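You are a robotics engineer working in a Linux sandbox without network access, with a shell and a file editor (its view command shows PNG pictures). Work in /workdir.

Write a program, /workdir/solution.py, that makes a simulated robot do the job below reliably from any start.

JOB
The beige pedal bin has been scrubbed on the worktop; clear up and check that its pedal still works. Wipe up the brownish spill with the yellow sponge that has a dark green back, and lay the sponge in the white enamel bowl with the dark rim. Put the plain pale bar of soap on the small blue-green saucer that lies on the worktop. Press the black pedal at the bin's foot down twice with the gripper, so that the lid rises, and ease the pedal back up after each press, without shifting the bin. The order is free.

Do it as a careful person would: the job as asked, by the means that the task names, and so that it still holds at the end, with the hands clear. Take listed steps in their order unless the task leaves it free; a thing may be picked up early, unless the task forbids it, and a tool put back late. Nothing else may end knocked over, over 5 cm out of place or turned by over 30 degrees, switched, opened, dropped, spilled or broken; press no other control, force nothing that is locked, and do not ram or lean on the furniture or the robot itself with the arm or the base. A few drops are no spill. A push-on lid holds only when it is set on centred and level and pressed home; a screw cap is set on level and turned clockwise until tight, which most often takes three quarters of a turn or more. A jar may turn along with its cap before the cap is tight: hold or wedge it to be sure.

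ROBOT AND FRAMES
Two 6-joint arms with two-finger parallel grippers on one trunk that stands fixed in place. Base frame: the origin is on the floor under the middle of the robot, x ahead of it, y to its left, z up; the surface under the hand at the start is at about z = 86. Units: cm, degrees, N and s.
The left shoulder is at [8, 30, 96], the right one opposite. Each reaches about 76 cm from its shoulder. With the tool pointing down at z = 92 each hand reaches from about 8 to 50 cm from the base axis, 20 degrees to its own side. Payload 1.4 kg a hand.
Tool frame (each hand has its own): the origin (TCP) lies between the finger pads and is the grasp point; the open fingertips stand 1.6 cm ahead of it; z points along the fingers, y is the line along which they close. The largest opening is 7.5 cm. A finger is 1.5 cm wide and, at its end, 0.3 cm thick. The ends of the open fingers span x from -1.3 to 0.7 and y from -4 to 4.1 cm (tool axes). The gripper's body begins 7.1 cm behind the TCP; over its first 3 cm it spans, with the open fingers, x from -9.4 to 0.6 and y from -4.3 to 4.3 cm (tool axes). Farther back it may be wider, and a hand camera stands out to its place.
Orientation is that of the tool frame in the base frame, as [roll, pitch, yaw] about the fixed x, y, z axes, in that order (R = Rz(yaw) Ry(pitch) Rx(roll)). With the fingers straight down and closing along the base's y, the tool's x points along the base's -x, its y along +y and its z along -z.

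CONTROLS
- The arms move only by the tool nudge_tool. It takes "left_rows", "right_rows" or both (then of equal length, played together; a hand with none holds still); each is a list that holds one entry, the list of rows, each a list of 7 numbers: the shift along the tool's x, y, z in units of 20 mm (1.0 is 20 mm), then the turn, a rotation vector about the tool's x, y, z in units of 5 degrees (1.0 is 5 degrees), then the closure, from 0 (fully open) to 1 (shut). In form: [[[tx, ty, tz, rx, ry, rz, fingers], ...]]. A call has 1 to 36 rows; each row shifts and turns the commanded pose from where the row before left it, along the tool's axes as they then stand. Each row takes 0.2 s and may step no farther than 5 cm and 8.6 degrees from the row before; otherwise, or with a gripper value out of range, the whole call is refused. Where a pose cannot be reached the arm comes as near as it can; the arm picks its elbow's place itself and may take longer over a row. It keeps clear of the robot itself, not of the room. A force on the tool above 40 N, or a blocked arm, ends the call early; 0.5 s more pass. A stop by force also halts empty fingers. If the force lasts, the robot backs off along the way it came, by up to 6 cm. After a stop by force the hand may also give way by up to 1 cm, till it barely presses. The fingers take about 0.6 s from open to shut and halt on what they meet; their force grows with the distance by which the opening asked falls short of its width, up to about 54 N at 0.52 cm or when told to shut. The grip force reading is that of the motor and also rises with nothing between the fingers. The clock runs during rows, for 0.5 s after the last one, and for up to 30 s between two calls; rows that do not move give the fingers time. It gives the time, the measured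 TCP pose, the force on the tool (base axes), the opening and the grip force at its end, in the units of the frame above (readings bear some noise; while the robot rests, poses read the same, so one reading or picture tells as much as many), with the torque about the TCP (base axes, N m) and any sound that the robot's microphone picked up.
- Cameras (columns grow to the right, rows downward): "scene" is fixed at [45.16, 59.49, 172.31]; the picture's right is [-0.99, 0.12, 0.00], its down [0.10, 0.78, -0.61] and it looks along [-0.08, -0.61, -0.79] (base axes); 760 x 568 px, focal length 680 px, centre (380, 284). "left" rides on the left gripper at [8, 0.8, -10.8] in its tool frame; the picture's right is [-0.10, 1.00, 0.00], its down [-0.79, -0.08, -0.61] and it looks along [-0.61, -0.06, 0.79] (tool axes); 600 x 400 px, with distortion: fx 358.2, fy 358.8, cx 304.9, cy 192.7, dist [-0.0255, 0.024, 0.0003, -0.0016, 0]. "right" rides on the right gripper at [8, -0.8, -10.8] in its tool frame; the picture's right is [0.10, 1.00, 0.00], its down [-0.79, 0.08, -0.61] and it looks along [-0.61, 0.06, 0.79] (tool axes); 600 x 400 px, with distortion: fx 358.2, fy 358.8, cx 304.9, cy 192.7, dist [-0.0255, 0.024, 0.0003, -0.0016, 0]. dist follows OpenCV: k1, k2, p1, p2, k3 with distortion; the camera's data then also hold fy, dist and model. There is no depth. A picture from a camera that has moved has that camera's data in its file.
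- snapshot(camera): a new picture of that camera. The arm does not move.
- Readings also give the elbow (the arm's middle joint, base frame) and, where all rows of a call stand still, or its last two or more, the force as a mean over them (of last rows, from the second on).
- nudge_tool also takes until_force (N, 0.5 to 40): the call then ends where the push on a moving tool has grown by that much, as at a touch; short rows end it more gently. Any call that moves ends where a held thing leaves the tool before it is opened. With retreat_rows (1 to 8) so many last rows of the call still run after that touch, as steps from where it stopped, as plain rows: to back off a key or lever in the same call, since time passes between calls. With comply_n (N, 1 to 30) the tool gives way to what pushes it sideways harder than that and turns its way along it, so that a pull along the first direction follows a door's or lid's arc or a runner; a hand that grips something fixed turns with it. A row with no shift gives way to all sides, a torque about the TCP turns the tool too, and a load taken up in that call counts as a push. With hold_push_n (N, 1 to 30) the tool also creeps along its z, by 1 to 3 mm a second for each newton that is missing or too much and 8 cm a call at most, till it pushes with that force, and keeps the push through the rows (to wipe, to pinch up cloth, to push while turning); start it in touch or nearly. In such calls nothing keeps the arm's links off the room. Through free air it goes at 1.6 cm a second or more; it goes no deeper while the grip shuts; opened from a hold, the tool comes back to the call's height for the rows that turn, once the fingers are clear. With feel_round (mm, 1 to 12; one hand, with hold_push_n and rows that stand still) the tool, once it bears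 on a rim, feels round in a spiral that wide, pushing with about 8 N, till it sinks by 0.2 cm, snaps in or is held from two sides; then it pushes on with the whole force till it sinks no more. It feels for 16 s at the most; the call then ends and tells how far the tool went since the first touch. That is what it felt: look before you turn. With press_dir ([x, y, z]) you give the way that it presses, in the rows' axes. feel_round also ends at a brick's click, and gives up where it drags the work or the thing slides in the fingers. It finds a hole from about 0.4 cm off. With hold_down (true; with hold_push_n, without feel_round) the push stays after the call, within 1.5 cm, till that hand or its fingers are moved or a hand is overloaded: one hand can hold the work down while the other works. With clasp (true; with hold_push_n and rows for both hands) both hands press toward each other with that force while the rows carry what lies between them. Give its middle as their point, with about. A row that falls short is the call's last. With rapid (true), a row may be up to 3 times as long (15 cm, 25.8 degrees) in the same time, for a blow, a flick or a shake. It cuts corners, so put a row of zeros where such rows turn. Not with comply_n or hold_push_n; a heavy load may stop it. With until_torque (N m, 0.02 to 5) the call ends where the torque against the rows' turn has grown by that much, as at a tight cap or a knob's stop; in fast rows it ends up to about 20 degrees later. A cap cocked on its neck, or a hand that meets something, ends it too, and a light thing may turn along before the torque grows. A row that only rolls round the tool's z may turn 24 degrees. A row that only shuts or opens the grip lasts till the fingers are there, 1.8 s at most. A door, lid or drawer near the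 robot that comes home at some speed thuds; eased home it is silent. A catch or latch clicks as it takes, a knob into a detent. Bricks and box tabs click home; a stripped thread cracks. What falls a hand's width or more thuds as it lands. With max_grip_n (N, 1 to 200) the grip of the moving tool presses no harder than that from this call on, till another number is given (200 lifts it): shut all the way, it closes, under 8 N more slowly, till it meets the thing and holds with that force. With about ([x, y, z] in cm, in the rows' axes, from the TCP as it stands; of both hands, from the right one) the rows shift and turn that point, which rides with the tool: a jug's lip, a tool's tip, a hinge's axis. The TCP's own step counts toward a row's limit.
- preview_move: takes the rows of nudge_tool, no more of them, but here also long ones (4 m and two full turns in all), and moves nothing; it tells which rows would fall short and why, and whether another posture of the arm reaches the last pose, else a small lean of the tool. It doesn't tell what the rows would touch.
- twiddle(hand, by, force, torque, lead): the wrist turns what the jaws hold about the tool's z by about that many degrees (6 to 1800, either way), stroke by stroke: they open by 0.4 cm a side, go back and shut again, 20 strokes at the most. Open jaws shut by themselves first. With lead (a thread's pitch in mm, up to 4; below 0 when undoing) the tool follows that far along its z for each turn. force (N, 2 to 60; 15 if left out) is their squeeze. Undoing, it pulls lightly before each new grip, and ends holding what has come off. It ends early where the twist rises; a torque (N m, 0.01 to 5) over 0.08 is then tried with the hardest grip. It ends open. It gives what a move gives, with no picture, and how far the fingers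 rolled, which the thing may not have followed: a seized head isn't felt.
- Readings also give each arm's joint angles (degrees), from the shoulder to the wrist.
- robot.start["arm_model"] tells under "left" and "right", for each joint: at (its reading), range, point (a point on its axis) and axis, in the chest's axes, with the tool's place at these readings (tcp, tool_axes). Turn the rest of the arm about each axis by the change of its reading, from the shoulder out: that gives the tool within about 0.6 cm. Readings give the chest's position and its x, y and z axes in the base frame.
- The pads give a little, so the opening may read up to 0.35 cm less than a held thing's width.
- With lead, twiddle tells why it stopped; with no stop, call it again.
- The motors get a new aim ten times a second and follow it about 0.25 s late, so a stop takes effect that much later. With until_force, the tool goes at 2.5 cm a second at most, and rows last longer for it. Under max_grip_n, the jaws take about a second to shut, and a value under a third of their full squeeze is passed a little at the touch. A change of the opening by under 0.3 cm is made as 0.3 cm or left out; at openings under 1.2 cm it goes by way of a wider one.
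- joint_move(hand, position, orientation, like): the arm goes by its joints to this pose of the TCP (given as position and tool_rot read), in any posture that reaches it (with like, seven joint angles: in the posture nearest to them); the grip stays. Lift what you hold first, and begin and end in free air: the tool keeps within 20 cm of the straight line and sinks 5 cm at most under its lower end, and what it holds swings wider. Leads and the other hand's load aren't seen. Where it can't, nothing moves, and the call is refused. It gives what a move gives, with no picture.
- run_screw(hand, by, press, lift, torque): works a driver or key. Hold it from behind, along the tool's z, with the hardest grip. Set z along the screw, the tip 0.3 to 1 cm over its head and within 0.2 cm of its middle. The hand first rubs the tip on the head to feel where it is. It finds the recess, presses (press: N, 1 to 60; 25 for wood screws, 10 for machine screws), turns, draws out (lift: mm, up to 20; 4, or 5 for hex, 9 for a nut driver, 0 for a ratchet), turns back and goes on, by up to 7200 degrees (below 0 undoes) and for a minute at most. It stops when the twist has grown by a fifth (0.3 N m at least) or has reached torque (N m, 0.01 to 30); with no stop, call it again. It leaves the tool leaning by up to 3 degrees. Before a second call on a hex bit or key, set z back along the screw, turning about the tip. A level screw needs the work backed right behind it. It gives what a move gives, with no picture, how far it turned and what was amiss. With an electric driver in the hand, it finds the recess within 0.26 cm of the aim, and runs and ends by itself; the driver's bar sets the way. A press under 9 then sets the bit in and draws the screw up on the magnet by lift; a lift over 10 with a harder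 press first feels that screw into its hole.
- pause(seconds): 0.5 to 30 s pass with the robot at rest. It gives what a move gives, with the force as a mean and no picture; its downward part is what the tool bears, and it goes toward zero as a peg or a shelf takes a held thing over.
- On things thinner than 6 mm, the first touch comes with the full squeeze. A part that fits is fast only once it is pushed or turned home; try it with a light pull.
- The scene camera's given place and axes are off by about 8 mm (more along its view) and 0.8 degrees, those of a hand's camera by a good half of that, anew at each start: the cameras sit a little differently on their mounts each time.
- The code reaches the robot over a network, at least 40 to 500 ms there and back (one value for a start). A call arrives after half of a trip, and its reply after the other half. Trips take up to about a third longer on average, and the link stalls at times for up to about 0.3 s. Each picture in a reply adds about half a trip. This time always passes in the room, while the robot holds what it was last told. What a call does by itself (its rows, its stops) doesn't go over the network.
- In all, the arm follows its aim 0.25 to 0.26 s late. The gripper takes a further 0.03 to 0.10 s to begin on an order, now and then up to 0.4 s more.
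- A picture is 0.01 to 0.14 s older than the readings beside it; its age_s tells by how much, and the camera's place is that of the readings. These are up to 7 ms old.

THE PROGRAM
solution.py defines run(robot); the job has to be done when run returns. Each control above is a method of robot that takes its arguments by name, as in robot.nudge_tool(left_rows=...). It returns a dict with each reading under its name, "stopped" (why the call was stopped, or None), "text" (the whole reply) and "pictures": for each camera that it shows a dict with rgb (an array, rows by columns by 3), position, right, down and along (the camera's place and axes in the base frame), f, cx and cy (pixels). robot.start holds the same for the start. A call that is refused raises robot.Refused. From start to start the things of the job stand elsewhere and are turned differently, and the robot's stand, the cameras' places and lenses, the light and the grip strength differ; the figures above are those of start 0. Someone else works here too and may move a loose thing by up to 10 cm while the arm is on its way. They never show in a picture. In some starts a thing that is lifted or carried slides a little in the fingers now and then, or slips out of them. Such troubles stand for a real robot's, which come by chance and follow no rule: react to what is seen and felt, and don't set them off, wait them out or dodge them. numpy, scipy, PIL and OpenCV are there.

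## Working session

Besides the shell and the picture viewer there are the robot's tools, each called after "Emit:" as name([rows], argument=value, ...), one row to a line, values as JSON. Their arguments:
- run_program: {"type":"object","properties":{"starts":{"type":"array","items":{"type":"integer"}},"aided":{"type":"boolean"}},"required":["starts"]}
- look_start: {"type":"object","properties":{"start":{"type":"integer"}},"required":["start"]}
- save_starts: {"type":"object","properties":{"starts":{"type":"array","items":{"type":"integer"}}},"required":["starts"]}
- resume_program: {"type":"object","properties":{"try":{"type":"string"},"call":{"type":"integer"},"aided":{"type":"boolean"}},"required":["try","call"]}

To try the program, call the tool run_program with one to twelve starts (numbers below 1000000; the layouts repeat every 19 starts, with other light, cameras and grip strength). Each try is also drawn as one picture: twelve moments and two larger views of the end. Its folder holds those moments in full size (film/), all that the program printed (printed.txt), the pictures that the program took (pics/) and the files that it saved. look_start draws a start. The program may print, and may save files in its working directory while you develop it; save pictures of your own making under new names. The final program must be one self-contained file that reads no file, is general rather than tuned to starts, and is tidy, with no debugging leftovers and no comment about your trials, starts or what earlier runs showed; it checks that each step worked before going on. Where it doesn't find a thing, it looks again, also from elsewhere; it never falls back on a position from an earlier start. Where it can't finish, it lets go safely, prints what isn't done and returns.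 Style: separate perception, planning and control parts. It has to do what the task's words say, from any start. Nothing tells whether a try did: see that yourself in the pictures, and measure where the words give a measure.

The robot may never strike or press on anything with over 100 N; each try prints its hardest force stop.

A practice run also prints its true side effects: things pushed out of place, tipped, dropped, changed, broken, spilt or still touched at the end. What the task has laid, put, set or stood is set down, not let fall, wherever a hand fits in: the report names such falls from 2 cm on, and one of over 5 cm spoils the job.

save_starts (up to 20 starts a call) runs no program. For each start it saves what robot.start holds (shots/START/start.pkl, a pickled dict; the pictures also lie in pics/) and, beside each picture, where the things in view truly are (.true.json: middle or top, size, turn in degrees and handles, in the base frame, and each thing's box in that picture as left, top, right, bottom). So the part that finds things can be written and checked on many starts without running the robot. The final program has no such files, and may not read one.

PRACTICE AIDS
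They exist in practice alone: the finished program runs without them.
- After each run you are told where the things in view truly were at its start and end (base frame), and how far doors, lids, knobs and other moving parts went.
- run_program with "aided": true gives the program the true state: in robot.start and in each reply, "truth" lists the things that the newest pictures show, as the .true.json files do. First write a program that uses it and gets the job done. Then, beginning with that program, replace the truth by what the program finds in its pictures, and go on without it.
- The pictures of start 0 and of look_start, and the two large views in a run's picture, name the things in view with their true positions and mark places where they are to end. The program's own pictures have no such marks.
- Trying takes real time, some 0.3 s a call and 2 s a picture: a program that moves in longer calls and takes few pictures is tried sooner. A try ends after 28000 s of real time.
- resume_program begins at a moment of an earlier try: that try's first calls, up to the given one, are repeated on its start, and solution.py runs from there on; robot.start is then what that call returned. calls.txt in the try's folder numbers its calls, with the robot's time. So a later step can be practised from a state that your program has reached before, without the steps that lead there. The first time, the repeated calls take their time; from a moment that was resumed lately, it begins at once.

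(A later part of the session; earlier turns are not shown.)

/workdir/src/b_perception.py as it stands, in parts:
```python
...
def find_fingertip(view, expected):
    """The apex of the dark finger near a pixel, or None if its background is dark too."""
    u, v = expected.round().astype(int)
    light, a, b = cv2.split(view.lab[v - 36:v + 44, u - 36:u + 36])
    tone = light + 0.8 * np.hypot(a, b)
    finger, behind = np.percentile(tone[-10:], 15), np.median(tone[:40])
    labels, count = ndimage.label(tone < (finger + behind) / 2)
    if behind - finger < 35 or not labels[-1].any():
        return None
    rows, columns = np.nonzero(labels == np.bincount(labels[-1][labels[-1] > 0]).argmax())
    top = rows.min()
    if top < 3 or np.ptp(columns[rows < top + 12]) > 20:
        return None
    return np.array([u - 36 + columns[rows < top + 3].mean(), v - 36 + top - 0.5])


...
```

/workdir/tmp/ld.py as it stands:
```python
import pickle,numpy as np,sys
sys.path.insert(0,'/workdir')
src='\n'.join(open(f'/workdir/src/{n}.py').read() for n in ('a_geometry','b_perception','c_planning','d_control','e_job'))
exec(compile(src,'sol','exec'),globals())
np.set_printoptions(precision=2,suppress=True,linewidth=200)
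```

```bash
cd /workdir && sed -i 's/labels, count = ndimage.label(tone </labels, _ = ndimage.label(tone </' src/b_perception.py && ./build.sh && cat runs/036_start1*/printed.txt | cut -c1-250; ls runs/036_start114; ls tmp | head -150; grep -n "press_once" -A32 runs/036_start114/log.txt | cut -c1-220 | head -80
```

```text
cpu 13 heard ['click', 'thud', 'click', 'thud'] []
cpu 13 heard ['click', 'thud', 'click'] []
cpu 12 heard ['click', 'click', 'thud'] []
cpu 13 heard ['click', 'thud', 'click'] []
cpu 13 heard ['click', 'thud', 'click', 'thud'] []
cpu 13 heard ['click', 'click', 'thud'] []
cpu 16 heard ['click', 'thud', 'click', 'thud'] ["152.5 TROUBLE the fingers didn't get down beside the sponge", '158.6 TROUBLE no hand can take the sponge for this']
cpu 14 heard ['click', 'thud', 'click', 'thud'] []
cpu 13 heard ['click', 'click', 'thud'] []
cpu 13 heard ['click', 'thud', 'click', 'thud'] []
cpu 13 heard ['click', 'thud', 'click'] []
cpu 13 heard ['click', 'thud', 'click'] []
calls.txt
film
film.png
log.txt
pics
printed.txt
rec.pkl
solution.py
a.png
aims.py
all.sh
b.png
cal.py
cal2.py
col.py
crop.py
dump_tops.py
e1.py
e2.py
e3.py
e34.py
e35.py
e36.py
e37.py
e4.py
ed.py
ends.py
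feat.pkl
lagv.py
lay.py
lays.py
ld.py
lg.sh
lm.py
m0.png
m1.png
m2.png
m3.png
m4.png
mk_ease.py
mont.py
mont2.py
moved.py
o.txt
o0
o0.txt
o1
o1.txt
p0.txt
p1.txt
rel.py
rp.py
show.py
slide.py
sp.py
src_v1
src_v2
src_v3
src_v4
src_v5
t17.py
t_balls.py
t_bowl.py
t_cl.py
t_cls.py
t_d1.py
t_d2.py
t_d3.py
t_d4.py
t_d5.py
t_d6.py
t_det.py
t_feat.py
t_feat2.py
t_hand.py
t_k.py
t_lid.py
t_lid2.py
t_mc.py
t_open.py
t_ov.py
t_ped.py
t_plan.py
t_pp.py
t_rej.py
t_s13.py
t_see.py
t_sl.py
t_sp.py
t_sp2.py
t_st.py
t_th.py
t_tr.py
t_tr2.py
tips.py
tops
tr.py
tr0.pkl
tr1.pkl
v.png
v1.png
v2.png
v3.png
x_block.py
x_ease.py
x_exp.py
x_fault.py
x_fine.py
x_fold.py
x_pedal.py
208:174.5 press_once left .
209-174.5 step_to left [45.9, 30.1, 94.1]b-90t25
210-175.7   #106 l n1 [45.97, 30.55, 94.44] lag [0.05, -0.21, 0.35] [-0.6, -0.9, 0.1] f [-2.9, 0.1, 0.0] gap 7.47 0.1 
211-175.7 step_to left [45.9, 30.1, 93.1]b-90t25
212-176.8   #107 l n2 [45.67, 30.62, 93.01] lag [0.11, -0.2, 0.28] [-0.5, -0.9, -0.1] f [-0.1, -1.5, 1.8] gap 7.47 0.1 
213-176.8 step_to left [45.9, 30.1, 92.3]b-90t25
214-177.7   #108 l n1 [45.56, 30.67, 92.1] lag [0.07, -0.14, 0.11] [-0.3, -0.4, -0.1] f [4.3, -1.5, 1.7] gap 7.47 0.1 
215-178.6   #109 l n1 [45.61, 30.61, 91.98] lag [0.12, -0.2, 0.29] [-0.3, -0.6, -0.1] f [1.5, -0.5, 1.9] gap 7.47 0.1 
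216-179.6   #110 l n1 [45.54, 30.71, 91.66] lag [0.05, -0.1, 0.27] [-0.3, -0.7, -0.0] f [0.1, 0.0, 1.8] gap 7.47 0.1 
217-180.5   #111 l n1 [45.56, 30.69, 91.47] lag [0.07, -0.12, 0.38] [-0.3, -0.8, -0.1] f [1.1, -0.5, 0.8] gap 7.47 0.1 
218-181.4   #112 l n1 [45.57, 30.69, 91.44] lag [0.08, -0.12, 0.65] [-0.3, -0.8, -0.1] f [-1.4, -0.5, 1.3] gap 7.47 0.1 
219-181.4 #113 look scene ['bowl', 'saucer'] bowl[68.2, -25.0, 86.0, -0.3] saucer[57.7, 2.5, 86.0, -2.0] | err  pedal[0.2, -0.3] bowl[0.0, -0.3] saucer[0.1, -0.1] sponge[0.5, -0.6] soap[0.3, -0.3]
220-183.5   #114 l n5 [45.46, 30.64, 91.25] lag [1.64, 0.7, 3.33] [3.3, -6.5, 0.3] f [-1.7, -0.2, 10.5] gap 7.47 0.2 
221-184.3   #115 l n1 [45.45, 30.64, 91.23] lag [1.97, 0.87, 3.82] [4.0, -7.6, 0.3] f [-1.3, 0.6, 11.4] gap 7.47 0.2 
222-185.2   #116 l n1 [45.42, 30.64, 91.21] lag [2.29, 1.03, 4.3] [4.8, -8.6, 0.2] f [-6.4, 1.2, 11.7] gap 7.47 0.5 
223-186.1   #117 l n1 [45.4, 30.64, 91.14] lag [2.63, 1.2, 4.71] [5.6, -9.5, 0.1] f [-3.7, 0.1, 14.3] gap 7.47 0.4 
224-187.0   #118 l n1 [45.39, 30.63, 90.95] lag [2.98, 1.36, 5.0] [6.3, -10.5, 0.0] f [-3.4, -0.7, 16.0] gap 7.47 0.2 
225-187.9   #119 l n1 [45.41, 30.63, 90.43] lag [3.05, 1.35, 4.97] [6.4, -10.4, 0.1] f [-0.8, -1.0, 14.2] gap 7.47 0.5 
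226-188.7   #120 l n1 [45.39, 30.62, 89.87] lag [3.07, 1.33, 4.9] [6.3, -10.5, 0.0] f [-1.5, -0.3, 14.6] gap 7.47 0.5 
227-189.7   #121 l n1 [45.37, 30.62, 89.03] lag [3.1, 1.32, 4.55] [6.4, -10.3, 0.0] f [0.8, -0.1, 12.3] gap 7.47 0.7 ['heard: click']
228-190.5   #122 l n1 [45.44, 30.63, 88.41] lag [3.21, 1.32, 4.41] [6.3, -10.1, 0.1] f [1.5, -1.1, 14.4] gap 7.47 0.5 
229-191.4   #123 l n1 [45.49, 30.65, 88.37] lag [3.3, 1.33, 4.86] [6.4, -10.3, 0.1] f [2.1, -2.6, 16.3] gap 7.47 0.0 
230-191.4 #124 look scene ['bowl', 'saucer'] bowl[68.2, -25.0, 86.0, -0.1] saucer[57.7, 2.5, 86.0, -2.0] | err  pedal[0.1, -0.3] bowl[0.0, -0.3] saucer[0.1, -0.1] sponge[0.5, -0.6] soap[0.3, -0.3]
231-193.1   #125 l n3 [45.58, 30.58, 88.29] lag [1.53, 1.19, 4.6] [6.0, -5.9, 0.2] f [-4.8, -1.8, 15.2] gap 7.44 0.0 
232-201.0   #126 l n36 [44.94, 30.46, 88.7] lag [3.03, 0.58, 4.74] [5.4, -9.1, 0.3] f [0.1, -4.0, 15.3] gap 7.51 1.8 
233-208.9   #127 l n36 [44.87, 30.47, 88.94] lag [3.43, 0.35, 5.14] [4.9, -10.8, 1.1] f [-2.3, -3.8, 14.8] gap 7.51 2.2 
234-216.6   #128 l n35 [44.68, 30.38, 89.08] lag [3.34, 0.03, 5.49] [4.6, -10.4, 0.5] f [-2.0, -4.1, 17.1] gap 7.4 0.0 ['heard: thud']
235-219.1   #129 l n9 [45.4, 30.87, 89.47] lag [-0.04, 0.09, 0.46] [0.6, -0.2, 0.6] f [-3.2, 0.1, 2.8] gap 7.47 0.0 
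236-221.8   #130 l n10 [45.59, 30.72, 94.83] lag [-0.03, 0.11, 0.15] [0.2, -0.8, 0.4] f [-5.7, 0.8, -0.6] gap 7.47 0.1 
237-221.8 lid_moved => True
238-221.8 #131 look left ['pedal'] pedal[50.2, 29.7, 86.0, -0.3] | err  pedal[0.2, -0.3] bowl[0.0, -0.3] saucer[0.1, -0.1] sponge[0.5, -0.6] soap[0.3, -0.3]
239:221.8 press_once left .
240-221.8 step_to left [45.8, 30.1, 94.1]b-90t25
241-223.0   #132 l n1 [45.7, 30.63, 94.41] lag [0.07, 0.16, 0.49] [-0.2, -1.2, 0.5] f [-0.8, -0.2, 0.5] gap 7.47 0.1 
242-223.0 step_to left [45.8, 30.1, 93.1]b-90t25
243-224.1   #133 l n2 [45.6, 30.5, 93.04] lag [0.07, 0.07, 0.46] [-0.2, -0.9, 0.5] f [-0.6, -0.4, 2.0] gap 7.47 0.1 
244-224.1 step_to left [45.8, 30.1, 92.3]b-90t25
245-224.9   #134 l n1 [45.6, 30.5, 92.24] lag [0.08, -0.02, 0.44] [-0.3, -0.6, 0.5] f [0.6, 0.6, 1.7] gap 7.47 0.0 
246-225.8   #135 l n1 [45.59, 30.55, 92.08] lag [0.07, 0.03, 0.58] [-0.3, -0.6, 0.5] f [-0.5, -0.8, 0.8] gap 7.47 0.0 
247-226.7   #136 l n1 [45.68, 30.5, 91.74] lag [0.16, -0.02, 0.54] [-0.3, -0.6, 0.5] f [-0.2, -0.1, 0.8] gap 7.47 0.2 
248-227.6   #137 l n1 [45.83, 30.54, 91.51] lag [0.31, 0.02, 0.61] [-0.4, -0.8, 0.7] f [-0.4, -0.2, 3.1] gap 7.47 0.0 
249-228.4   #138 l n1 [45.8, 30.47, 91.41] lag [0.28, -0.05, 0.81] [-0.3, -0.8, 0.6] f [1.2, -0.3, 4.3] gap 7.47 0.0 
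250-229.3   #139 l n1 [45.84, 30.55, 91.4] lag [0.32, 0.03, 1.1] [-0.2, -0.9, 0.6] f [0.8, -1.0, 3.9] gap 7.47 0.0 
251-229.3 #140 look scene ['bowl', 'saucer'] bowl[68.2, -25.0, 86.0, -0.1] saucer[57.7, 2.5, 86.0, -2.0] | err  pedal[0.2, -0.3] bowl[-0.0, -0.3] saucer[0.1, -0.1] sponge[0.5, -0.6] soap[0.3, -0.3]
252-231.4   #141 l n5 [45.75, 30.51, 91.17] lag [1.94, 0.84, 3.73] [3.9, -7.1, 0.5] f [0.7, -2.6, 12.9] gap 7.47 0.1 
253-232.2   #142 l n1 [45.72, 30.49, 91.15] lag [2.26, 0.98, 4.22] [4.8, -8.3, 0.5] f [1.0, -1.5, 13.8] gap 7.47 0.1 
254-233.1   #143 l n1 [45.66, 30.47, 91.15] lag [2.56, 1.12, 4.71] [5.5, -9.2, 0.5] f [-3.5, -0.5, 13.1] gap 7.47 0.6 
255-234.0   #144 l n1 [45.68, 30.47, 91.02] lag [2.95, 1.28, 5.07] [6.1, -10.4, 0.5] f [-1.3, 0.1, 14.4] gap 7.47 1.0 
256-234.9   #145 l n1 [45.64, 30.46, 90.8] lag [3.29, 1.43, 5.32] [6.8, -11.5, 0.4] f [-0.5, -1.2, 14.4] gap 7.47 0.8 
257-235.8   #146 l n1 [45.62, 30.48, 90.42] lag [3.31, 1.44, 5.43] [6.9, -11.6, 0.4] f [-0.3, -0.2, 15.3] gap 7.47 0.5 
258-236.7   #147 l n1 [45.6, 30.47, 89.76] lag [3.34, 1.42, 5.26] [6.9, -11.5, 0.4] f [-1.0, -0.3, 15.3] gap 7.47 0.3 
259-237.6   #148 l n1 [45.62, 30.45, 88.87] lag [3.4, 1.39, 4.86] [6.9, -11.1, 0.4] f [0.2, -0.3, 13.2] gap 7.47 1.5 ['heard: click']
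260-238.5   #149 l n1 [45.68, 30.43, 88.37] lag [3.5, 1.35, 4.84] [6.4, -10.9, 0.4] f [0.2, -0.1, 14.5] gap 7.47 0.2 
261-239.3   #150 l n1 [45.72, 30.45, 88.34] lag [3.58, 1.36, 5.3] [6.6, -11.1, 0.4] f [0.7, -1.7, 16.5] gap 7.47 0.0 
262-239.3 #151 look scene ['bowl', 'saucer'] bowl[68.2, -25.0, 86.0, -0.0] saucer[57.6, 2.5, 86.0, -2.0] | err  pedal[0.1, -0.3] bowl[-0.0, -0.3] saucer[0.0, -0.1] sponge[0.5, -0.6] soap[0.3, -0.3]
263-241.0   #152 l n3 [45.81, 30.39, 88.22] lag [1.79, 1.26, 5.0] [6.6, -6.9, 0.7] f [-4.8, -0.2, 16.8] gap 7.47 0.0 
264-248.9   #153 l n36 [45.12, 30.29, 88.73] lag [3.25, 0.65, 5.25] [5.5, -10.5, 0.4] f [-0.9, -3.2, 17.3] gap 7.51 1.3 
265-256.8   #154 l n36 [45.08, 30.3, 88.96] lag [3.68, 0.42, 5.64] [5.0, -12.0, 1.2] f [-2.2, -3.1, 17.2] gap 7.51 1.7 
266-264.5   #155 l n35 [44.85, 30.22, 89.06] lag [3.55, 0.1, 5.94] [5.4, -10.9, 0.8] f [-2.6, -4.5, 19.7] gap 7.4 0.0 ['heard: thud']
267-267.0   #156 l n9 [45.17, 30.34, 89.39] lag [-0.31, -0.16, 0.87] [1.4, 0.2, 0.2] f [-5.7, -4.2, 7.0] gap 7.47 0.1 
268-269.9   #157 l n11 [45.48, 30.63, 94.92] lag [-0.13, 0.04, 0.25] [0.1, -0.7, 0.5] f [-8.7, 2.5, -2.2] gap 7.47 0.1 
269-269.9 lid_moved => True
270-269.9 travel left [14.6, 53.5, 102.0]b70t25
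271-277.6   #158 l n35 [14.11, 53.13, 101.85] lag [-0.2, -0.17, -0.1] [-0.4, 0.1, 0.2] f [1.0, 2.2, 2.4] gap 7.47 0.1 
```

```bash
cd /workdir && cat tmp/x_fine.py; echo ------; cat tmp/x_ease.py | head -70; echo ------; cat tmp/t_th.py; ls -d runs/* | awk -F'[/_]' '{print $2}' | uniq -c | tr '\n' ' '; python3 - <<'EOF'
import pickle
rec=pickle.load(open('runs/036_start114/rec.pkl','rb'))
print(rec[128][2]['text']); print(rec[128][2].get('heard'))
print([t for t in rec[124][2]['truth'] if 'bin' in t['name'] or 'pedal' in t['name'] or 'lid' in t['name']])
EOF
```

```text
def experiment(self):
    tips=np.array([[.5,-3.75,1.6],[.5,4.05,1.6]])
    for row in [[0.002378, -0.005055, 0.001819, -0.025215, 0.001423, -0.006177, 0.0], [0.002368, -0.005005, 0.001858, -0.025301, 0.001435, -0.006189, 0.0], [0.002358, -0.004955, 0.001896, -0.025388, 0.001447, -0.006201, 0.0], [0.002348, -0.004905, 0.001934, -0.025476, 0.00146, -0.006214, 0.0], [0.002338, -0.004855, 0.001973, -0.025565, 0.001472, -0.006227, 0.0], [0.002328, -0.004804, 0.002012, -0.025655, 0.001485, -0.00624, 0.0], [0.002318, -0.004753, 0.002051, -0.025746, 0.001497, -0.006253, 0.0], [0.002307, -0.004702, 0.00209, -0.025837, 0.00151, -0.006267, 0.0], [0.002119, -0.003093, 0.00185, -0.027487, 0.001401, -0.007575, 0.0], [0.00211, -0.003047, 0.001889, -0.027573, 0.001413, -0.007587, 0.0], [0.002101, -0.003002, 0.001928, -0.02766, 0.001424, -0.007599, 0.0], [0.002092, -0.002956, 0.001967, -0.027748, 0.001436, -0.007611, 0.0], [0.002082, -0.002909, 0.002006, -0.027837, 0.001449, -0.007623, 0.0], [0.002073, -0.002863, 0.002046, -0.027926, 0.001461, -0.007635, 0.0], [0.002063, -0.002816, 0.002086, -0.028017, 0.001473, -0.007648, 0.0], [0.002054, -0.002769, 0.002126, -0.028108, 0.001486, -0.007661, 0.0], [0.002044, -0.002722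, 0.002167, -0.028201, 0.001498, -0.007675, 0.0], [0.002034, -0.002675, 0.002208, -0.028294, 0.001511, -0.007688, 0.0], [0.002024, -0.002627, 0.002249, -0.028388, 0.001524, -0.007702, 0.0], [0.002014, -0.002579, 0.00229, -0.028483, 0.001537, -0.007716, 0.0], [0.002003, -0.002531, 0.002332, -0.02858, 0.00155, -0.00773, 0.0], [0.001993, -0.002482, 0.002374, -0.028677, 0.001564, -0.007745, 0.0], [0.001982, -0.002433, 0.002416, -0.028775, 0.001577, -0.00776, 0.0], [0.001971, -0.002384, 0.002459, -0.028874, 0.001591, -0.007775, 0.0], [0.001961, -0.002335, 0.002502, -0.028975, 0.001604, -0.007791, 0.0], [0.00195, -0.002285, 0.002545, -0.029076, 0.001618, -0.007807, 0.0], [0.001938, -0.002235, 0.002589, -0.029179, 0.001632, -0.007823, 0.0], [0.001927, -0.002185, 0.002632, -0.029282, 0.001647, -0.00784, 0.0], [0.001916, -0.002135, 0.002677, -0.029387, 0.001661, -0.007856, 0.0], [0.001904, -0.002084, 0.002721, -0.029493, 0.001676, -0.007874, 0.0], [0.001893, -0.002033, 0.002766, -0.029599, 0.00169, -0.007891, 0.0], [0.001881, -0.001981, 0.002811, -0.029708, 0.001705, -0.007909, 0.0], [0.001869, -0.001929, 0.002857, -0.029817, 0.00172, -0.007927, 0.0], [0.001857, -0.001877, 0.002903, -0.029927, 0.001735, -0.007946, 0.0], [0.001844, -0.001825, 0.002949, -0.030039, 0.001751, -0.007965, 0.0], [0.001832, -0.001772, 0.002996, -0.030152, 0.001766, -0.007984, 0.0]]:
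        r=self.robot.nudge_tool(left_rows=[[row]]); p=Pose.of([*r['left_position'],*r['left_tool_rot']]).carry(tips)
        _log('XX',_r(p[:,2],2),_r(p[:,0],2),r['left_joint angles'],r['left_ft_force'],r['left_finger_gap'],r.get('heard') or '')
------

def experiment(self):
    arm=self.arms['left']; arm.closure=1.0
    first=arm.aim=Pose.of([53.71735457453883, 52.09037803725984, 90.756697905823, -140.18133838646028, 1.6534378607298013, -104.96201234550894]); Treadle.LEEWAY=20; top=arm.reading.p
    def heard(n): return [r['heard'] for _,_,r in _REC[n:] if r.get('heard')]
    def pulses(t,shut,delta,joint):
        o=[]; F=0.0; t.bear(F+4,t.sunk-0.5); least=t.sunk; idle=0
        for k in range(120):
            left=least-shut; drop=np.interp(left,[0.45,1.6],[.25,0.6]); b=1.5+3*drop
            d=least-0.4; m=len(_REC)
            arm.send([t.aim_at(F,d)]*2+[t.aim_at(F+b,d)],leeway=20); adv=max(least-t.sunk,0); least-=adv
            F+=6*adv-drop
            if least-shut<0.5: break
        o.append('%.1f:%.0f'%(F,100*(t.sunk-shut))); t.bear(F+delta,least-0.4); base=arm.aim; P=Posture('left',base)
        def lifted(x):
            if joint is None: return base.shifted(x*UP)
            piv,ax=P.pivots[joint],P.axes[joint]; Q=Posture('left',arm.reading); lever=np.cross(Q.axes[joint],Q.tool.p-Q.pivots[joint])[2]
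            return Pose(piv,turn(np.degrees(x/lever)*ax))@base.shifted(-piv)
        for k in range(22):
            m=len(_REC); arm.send([lifted(0.1*k+x) for x in np.linspace(.01,.1,10)],leeway=20); o.append('%.0f%s'%(100*(t.sunk-shut),'T' if heard(m) else ''))
        return ' '.join(o)
    for c in ((3,None),(2,None),(3,2),(2,2),(3,2)):
        t=Treadle(arm); t.top=top; t.first_aim=first; t.bear(0,-1.5); t.bear(0,-.5); t.bear(0,0); t.bear(9,0); shut=t.sunk
        ok=t.press(); m=len(_REC); s0=t.sunk; o=pulses(t,shut,*c); t.bear(0,0); _log('XX',c,ok,heard(m),o)
------
exec(open('/workdir/tmp/ld.py').read())
run=sys.argv[1]; side=int(sys.argv[2])
rec=pickle.load(open(f'/workdir/runs/{run}/rec.pkl','rb'))
tips=np.array([[.5,3.75*side,1.6],[.5,-4.05*side,1.6]]); line=''
for i,(n,k,r) in enumerate(rec):
    if n=='nudge_tool' and 'left_rows' in k and i>24:
        N=len(k['left_rows'][0]); p=Pose.of([*r['left_position'],*r['left_tool_rot']]).carry(tips)
        h=str(r.get('heard'))
        if 'click' in h: print(line); line=f'#{i} '
        if N>=12 or 'thud' in h: line+=' %.2f%s'%(p[0,2]-p[1,2],'T' if 'thud' in h else '')
print(line)
      1 002       3 003       1 005       1 006       1 007       1 008       1 009       3 010       1 011       1 012       1 013       1 014       1 015       1 016       1 017       1 018       1 019       1 020       1 021       1 022       1 023       1 024       3 025       2 026       1 027       4 028      12 029      12 030      12 031      12 032       1 033      12 034      12 035      12 036 time: 216.6
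left_position: [44.68, 30.38, 89.08]
left_tool_rot: [141.4, -20.7, 104.1]
left_ft_force: [-2.0, -4.1, 17.1]
left_ft_torque: [-0.21, 0.48, 0.05]
left_finger_gap: 7.4
left_gripper_force: 0.0
left_joint angles: [19.0, 15.4, 0.0, 125.4, 12.3, 124.9, -72.9]
left_elbow: [14.51, 27.09, 121.51]
right_position: [14.89, -53.37, 101.95]
right_tool_rot: [178.3, 25.1, 109.2]
right_ft_force: [0.2, -1.8, 0.5]
right_ft_torque: [0.06, -0.02, -0.04]
right_finger_gap: 7.51
right_gripper_force: 0.0
right_joint angles: [-70.2, -17.8, 0.0, 111.4, 61.2, 88.6, 0.5]
right_elbow: [4.01, -24.3, 121.09]
left joints allow a turn about the tool's z of: [40.0, -200.0]
chest position: [-0.03, -0.02, 95.99]
chest axes: [[1.0, 0.0, 0.0004], [0.0, 1.0, 0.0003], [-0.0004, -0.0003, 1.0]]
heard: thud
thud
[{'name': 'pedal', 'centre': [50.1, 30.0, 87.1], 'handles': [[49.8, 30.0, 87.6]], 'moves': 'turns', 'axis': [0.0, -1.0, 0.0], 'pivot': [74.5, 30.0, 89.6], 'now': 6.5, 'shut_open': [0.0, 6.0]}, {'name': 'pedal bin', 'centre': [65.0, 30.0, 103.2], 'size': [25.0, 25.0, 34.5], 'yaw': -90.0, 'tilt': 0, 'foot_top_z': [86.0, 120.5]}]
```

```bash
cd /workdir && grep -l "XX" runs/*/log.txt; for f in $(grep -l "XX" runs/02[5-8]*/log.txt); do echo == $f; grep XX $f | cut -c1-200 | head -40; done
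```

```text
runs/011_start14/log.txt
runs/012_start14/log.txt
runs/013_start14/log.txt
runs/014_start14/log.txt
runs/015_start14/log.txt
runs/016_start14/log.txt
runs/017_start14/log.txt
runs/018_start14/log.txt
runs/019_start14/log.txt
runs/020_start14/log.txt
runs/021_start14/log.txt
runs/022_start14/log.txt
runs/027_start0/log.txt
== runs/027_start0/log.txt
 83.1 XX [86.02, 89.79] [42.1, 48.94] [18.2, 18.6, 0.0, 117.9, 23.8, 122.9, -71.3] [-1.1, -2.7, 15.4] 7.5 
 83.9 XX [86.02, 89.79] [42.1, 48.94] [18.2, 18.6, 0.0, 117.9, 23.8, 122.9, -71.3] [-2.0, -3.3, 15.1] 7.5 
 84.8 XX [86.02, 89.79] [42.1, 48.94] [18.2, 18.6, 0.0, 117.9, 23.8, 122.9, -71.3] [-1.1, -2.8, 15.9] 7.5 
 85.6 XX [86.02, 89.88] [42.14, 48.92] [18.4, 18.4, 0.0, 118.5, 22.9, 123.5, -71.1] [-1.8, -2.8, 14.9] 7.5 
 86.5 XX [86.02, 89.88] [42.14, 48.92] [18.4, 18.4, 0.0, 118.5, 22.9, 123.5, -71.1] [-1.5, -2.7, 15.3] 7.5 
 87.3 XX [86.02, 89.88] [42.14, 48.92] [18.4, 18.4, 0.0, 118.5, 22.8, 123.5, -71.1] [-1.3, -2.5, 15.6] 7.5 
 88.2 XX [86.02, 89.88] [42.14, 48.92] [18.4, 18.4, 0.0, 118.5, 22.8, 123.5, -71.1] [-0.7, -2.8, 15.3] 7.5 
 89.0 XX [86.01, 89.92] [42.17, 48.93] [18.4, 18.2, 0.0, 119.0, 22.1, 123.5, -71.3] [-1.6, -3.0, 14.6] 7.5 
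 89.9 XX [86.01, 89.92] [42.17, 48.93] [18.4, 18.2, 0.0, 119.0, 22.1, 123.5, -71.3] [-2.1, -2.0, 14.8] 7.5 
 90.8 XX [86.0, 89.96] [42.21, 48.93] [18.3, 17.9, 0.0, 119.4, 21.4, 123.5, -71.3] [-2.5, -3.0, 15.4] 7.5 
 91.6 XX [86.0, 89.96] [42.21, 48.93] [18.4, 17.9, 0.0, 119.5, 21.4, 123.5, -71.3] [-1.8, -2.6, 15.4] 7.5 
 92.5 XX [86.0, 89.96] [42.21, 48.93] [18.4, 17.9, 0.0, 119.5, 21.4, 123.5, -71.3] [-2.2, -3.3, 14.9] 7.5 
 93.3 XX [86.0, 90.06] [42.27, 48.93] [18.5, 17.6, 0.0, 120.2, 20.2, 123.9, -71.4] [-0.9, -3.1, 15.8] 7.5 
 94.2 XX [86.0, 90.06] [42.27, 48.93] [18.5, 17.6, 0.0, 120.2, 20.2, 123.9, -71.4] [-1.1, -3.6, 15.4] 7.5 
 95.0 XX [86.0, 90.06] [42.27, 48.93] [18.5, 17.6, 0.0, 120.2, 20.1, 123.9, -71.4] [-1.8, -2.6, 15.6] 7.5 
 96.1 XX [86.0, 90.09] [42.3, 48.94] [18.5, 17.5, 0.0, 120.5, 19.7, 123.9, -71.4] [-0.7, -3.8, 15.7] 7.5 
 96.9 XX [86.0, 90.09] [42.29, 48.93] [18.5, 17.5, 0.0, 120.5, 19.6, 123.9, -71.4] [-1.7, -2.1, 14.4] 7.5 
 97.8 XX [86.0, 90.15] [42.33, 48.94] [18.6, 17.5, 0.0, 120.8, 19.1, 124.3, -71.3] [-2.9, -2.4, 15.3] 7.5 thud
 98.6 XX [86.0, 90.16] [42.33, 48.93] [18.6, 17.4, 0.0, 120.8, 19.0, 124.3, -71.3] [-1.2, -2.8, 14.7] 7.5 
 99.5 XX [86.0, 90.16] [42.33, 48.93] [18.6, 17.4, 0.0, 120.8, 19.0, 124.3, -71.3] [-1.2, -2.3, 14.4] 7.5 
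100.3 XX [85.99, 90.17] [42.32, 48.9] [18.6, 17.2, 0.0, 121.2, 18.6, 124.3, -71.3] [0.3, -3.8, 15.7] 7.5 
101.2 XX [85.99, 90.17] [42.32, 48.9] [18.6, 17.2, 0.0, 121.2, 18.6, 124.3, -71.3] [-0.3, -2.7, 15.5] 7.5 
102.0 XX [85.98, 90.19] [42.31, 48.88] [18.8, 17.2, 0.0, 121.4, 18.2, 124.6, -71.3] [0.2, -2.8, 14.8] 7.46 
102.9 XX [85.98, 90.19] [42.31, 48.88] [18.8, 17.2, 0.0, 121.4, 18.2, 124.6, -71.3] [-0.3, -3.4, 14.8] 7.46 
103.8 XX [85.98, 90.19] [42.31, 48.88] [18.8, 17.2, 0.0, 121.4, 18.2, 124.6, -71.3] [1.2, -3.7, 15.1] 7.46 
104.6 XX [85.97, 90.19] [42.32, 48.88] [18.8, 17.2, 0.0, 121.6, 18.0, 124.6, -71.5] [-0.7, -4.5, 15.3] 7.46 
105.5 XX [85.96, 90.22] [42.31, 48.84] [18.8, 16.9, 0.0, 122.1, 17.2, 124.6, -71.7] [-0.2, -3.5, 15.4] 7.43 
106.3 XX [85.95, 90.19] [42.32, 48.86] [18.8, 16.9, 0.0, 122.2, 17.2, 124.6, -72.1] [0.1, -3.4, 16.5] 7.43 
107.2 XX [85.95, 90.19] [42.32, 48.86] [18.8, 16.9, 0.0, 122.2, 17.2, 124.6, -72.1] [0.0, -4.1, 16.7] 7.43 
108.0 XX [85.94, 90.2] [42.32, 48.85] [18.8, 16.7, 0.0, 122.5, 16.8, 124.6, -72.2] [-1.2, -4.1, 16.7] 7.43 
108.9 XX [85.94, 90.2] [42.32, 48.85] [18.8, 16.7, 0.0, 122.5, 16.8, 124.6, -72.2] [-1.3, -4.4, 16.8] 7.43 
109.7 XX [85.95, 90.23] [42.31, 48.83] [19.0, 16.7, 0.0, 122.7, 16.3, 125.0, -72.2] [-0.8, -2.5, 16.2] 7.43 
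110.6 XX [85.94, 90.25] [42.32, 48.82] [19.0, 16.6, 0.0, 123.0, 15.9, 124.9, -72.4] [-1.5, -4.3, 16.9] 7.43 
111.4 XX [85.94, 90.25] [42.32, 48.82] [19.0, 16.6, 0.0, 123.0, 15.9, 124.9, -72.4] [-1.1, -3.4, 16.8] 7.41 
112.3 XX [85.95, 90.26] [42.32, 48.82] [19.0, 16.6, 0.0, 123.0, 15.9, 124.9, -72.4] [-1.0, -4.3, 16.1] 7.41 
113.1 XX [85.93, 90.32] [42.32, 48.76] [19.0, 16.2, 0.0, 123.8, 14.8, 124.9, -72.5] [0.1, -3.6, 16.5] 7.41 
```

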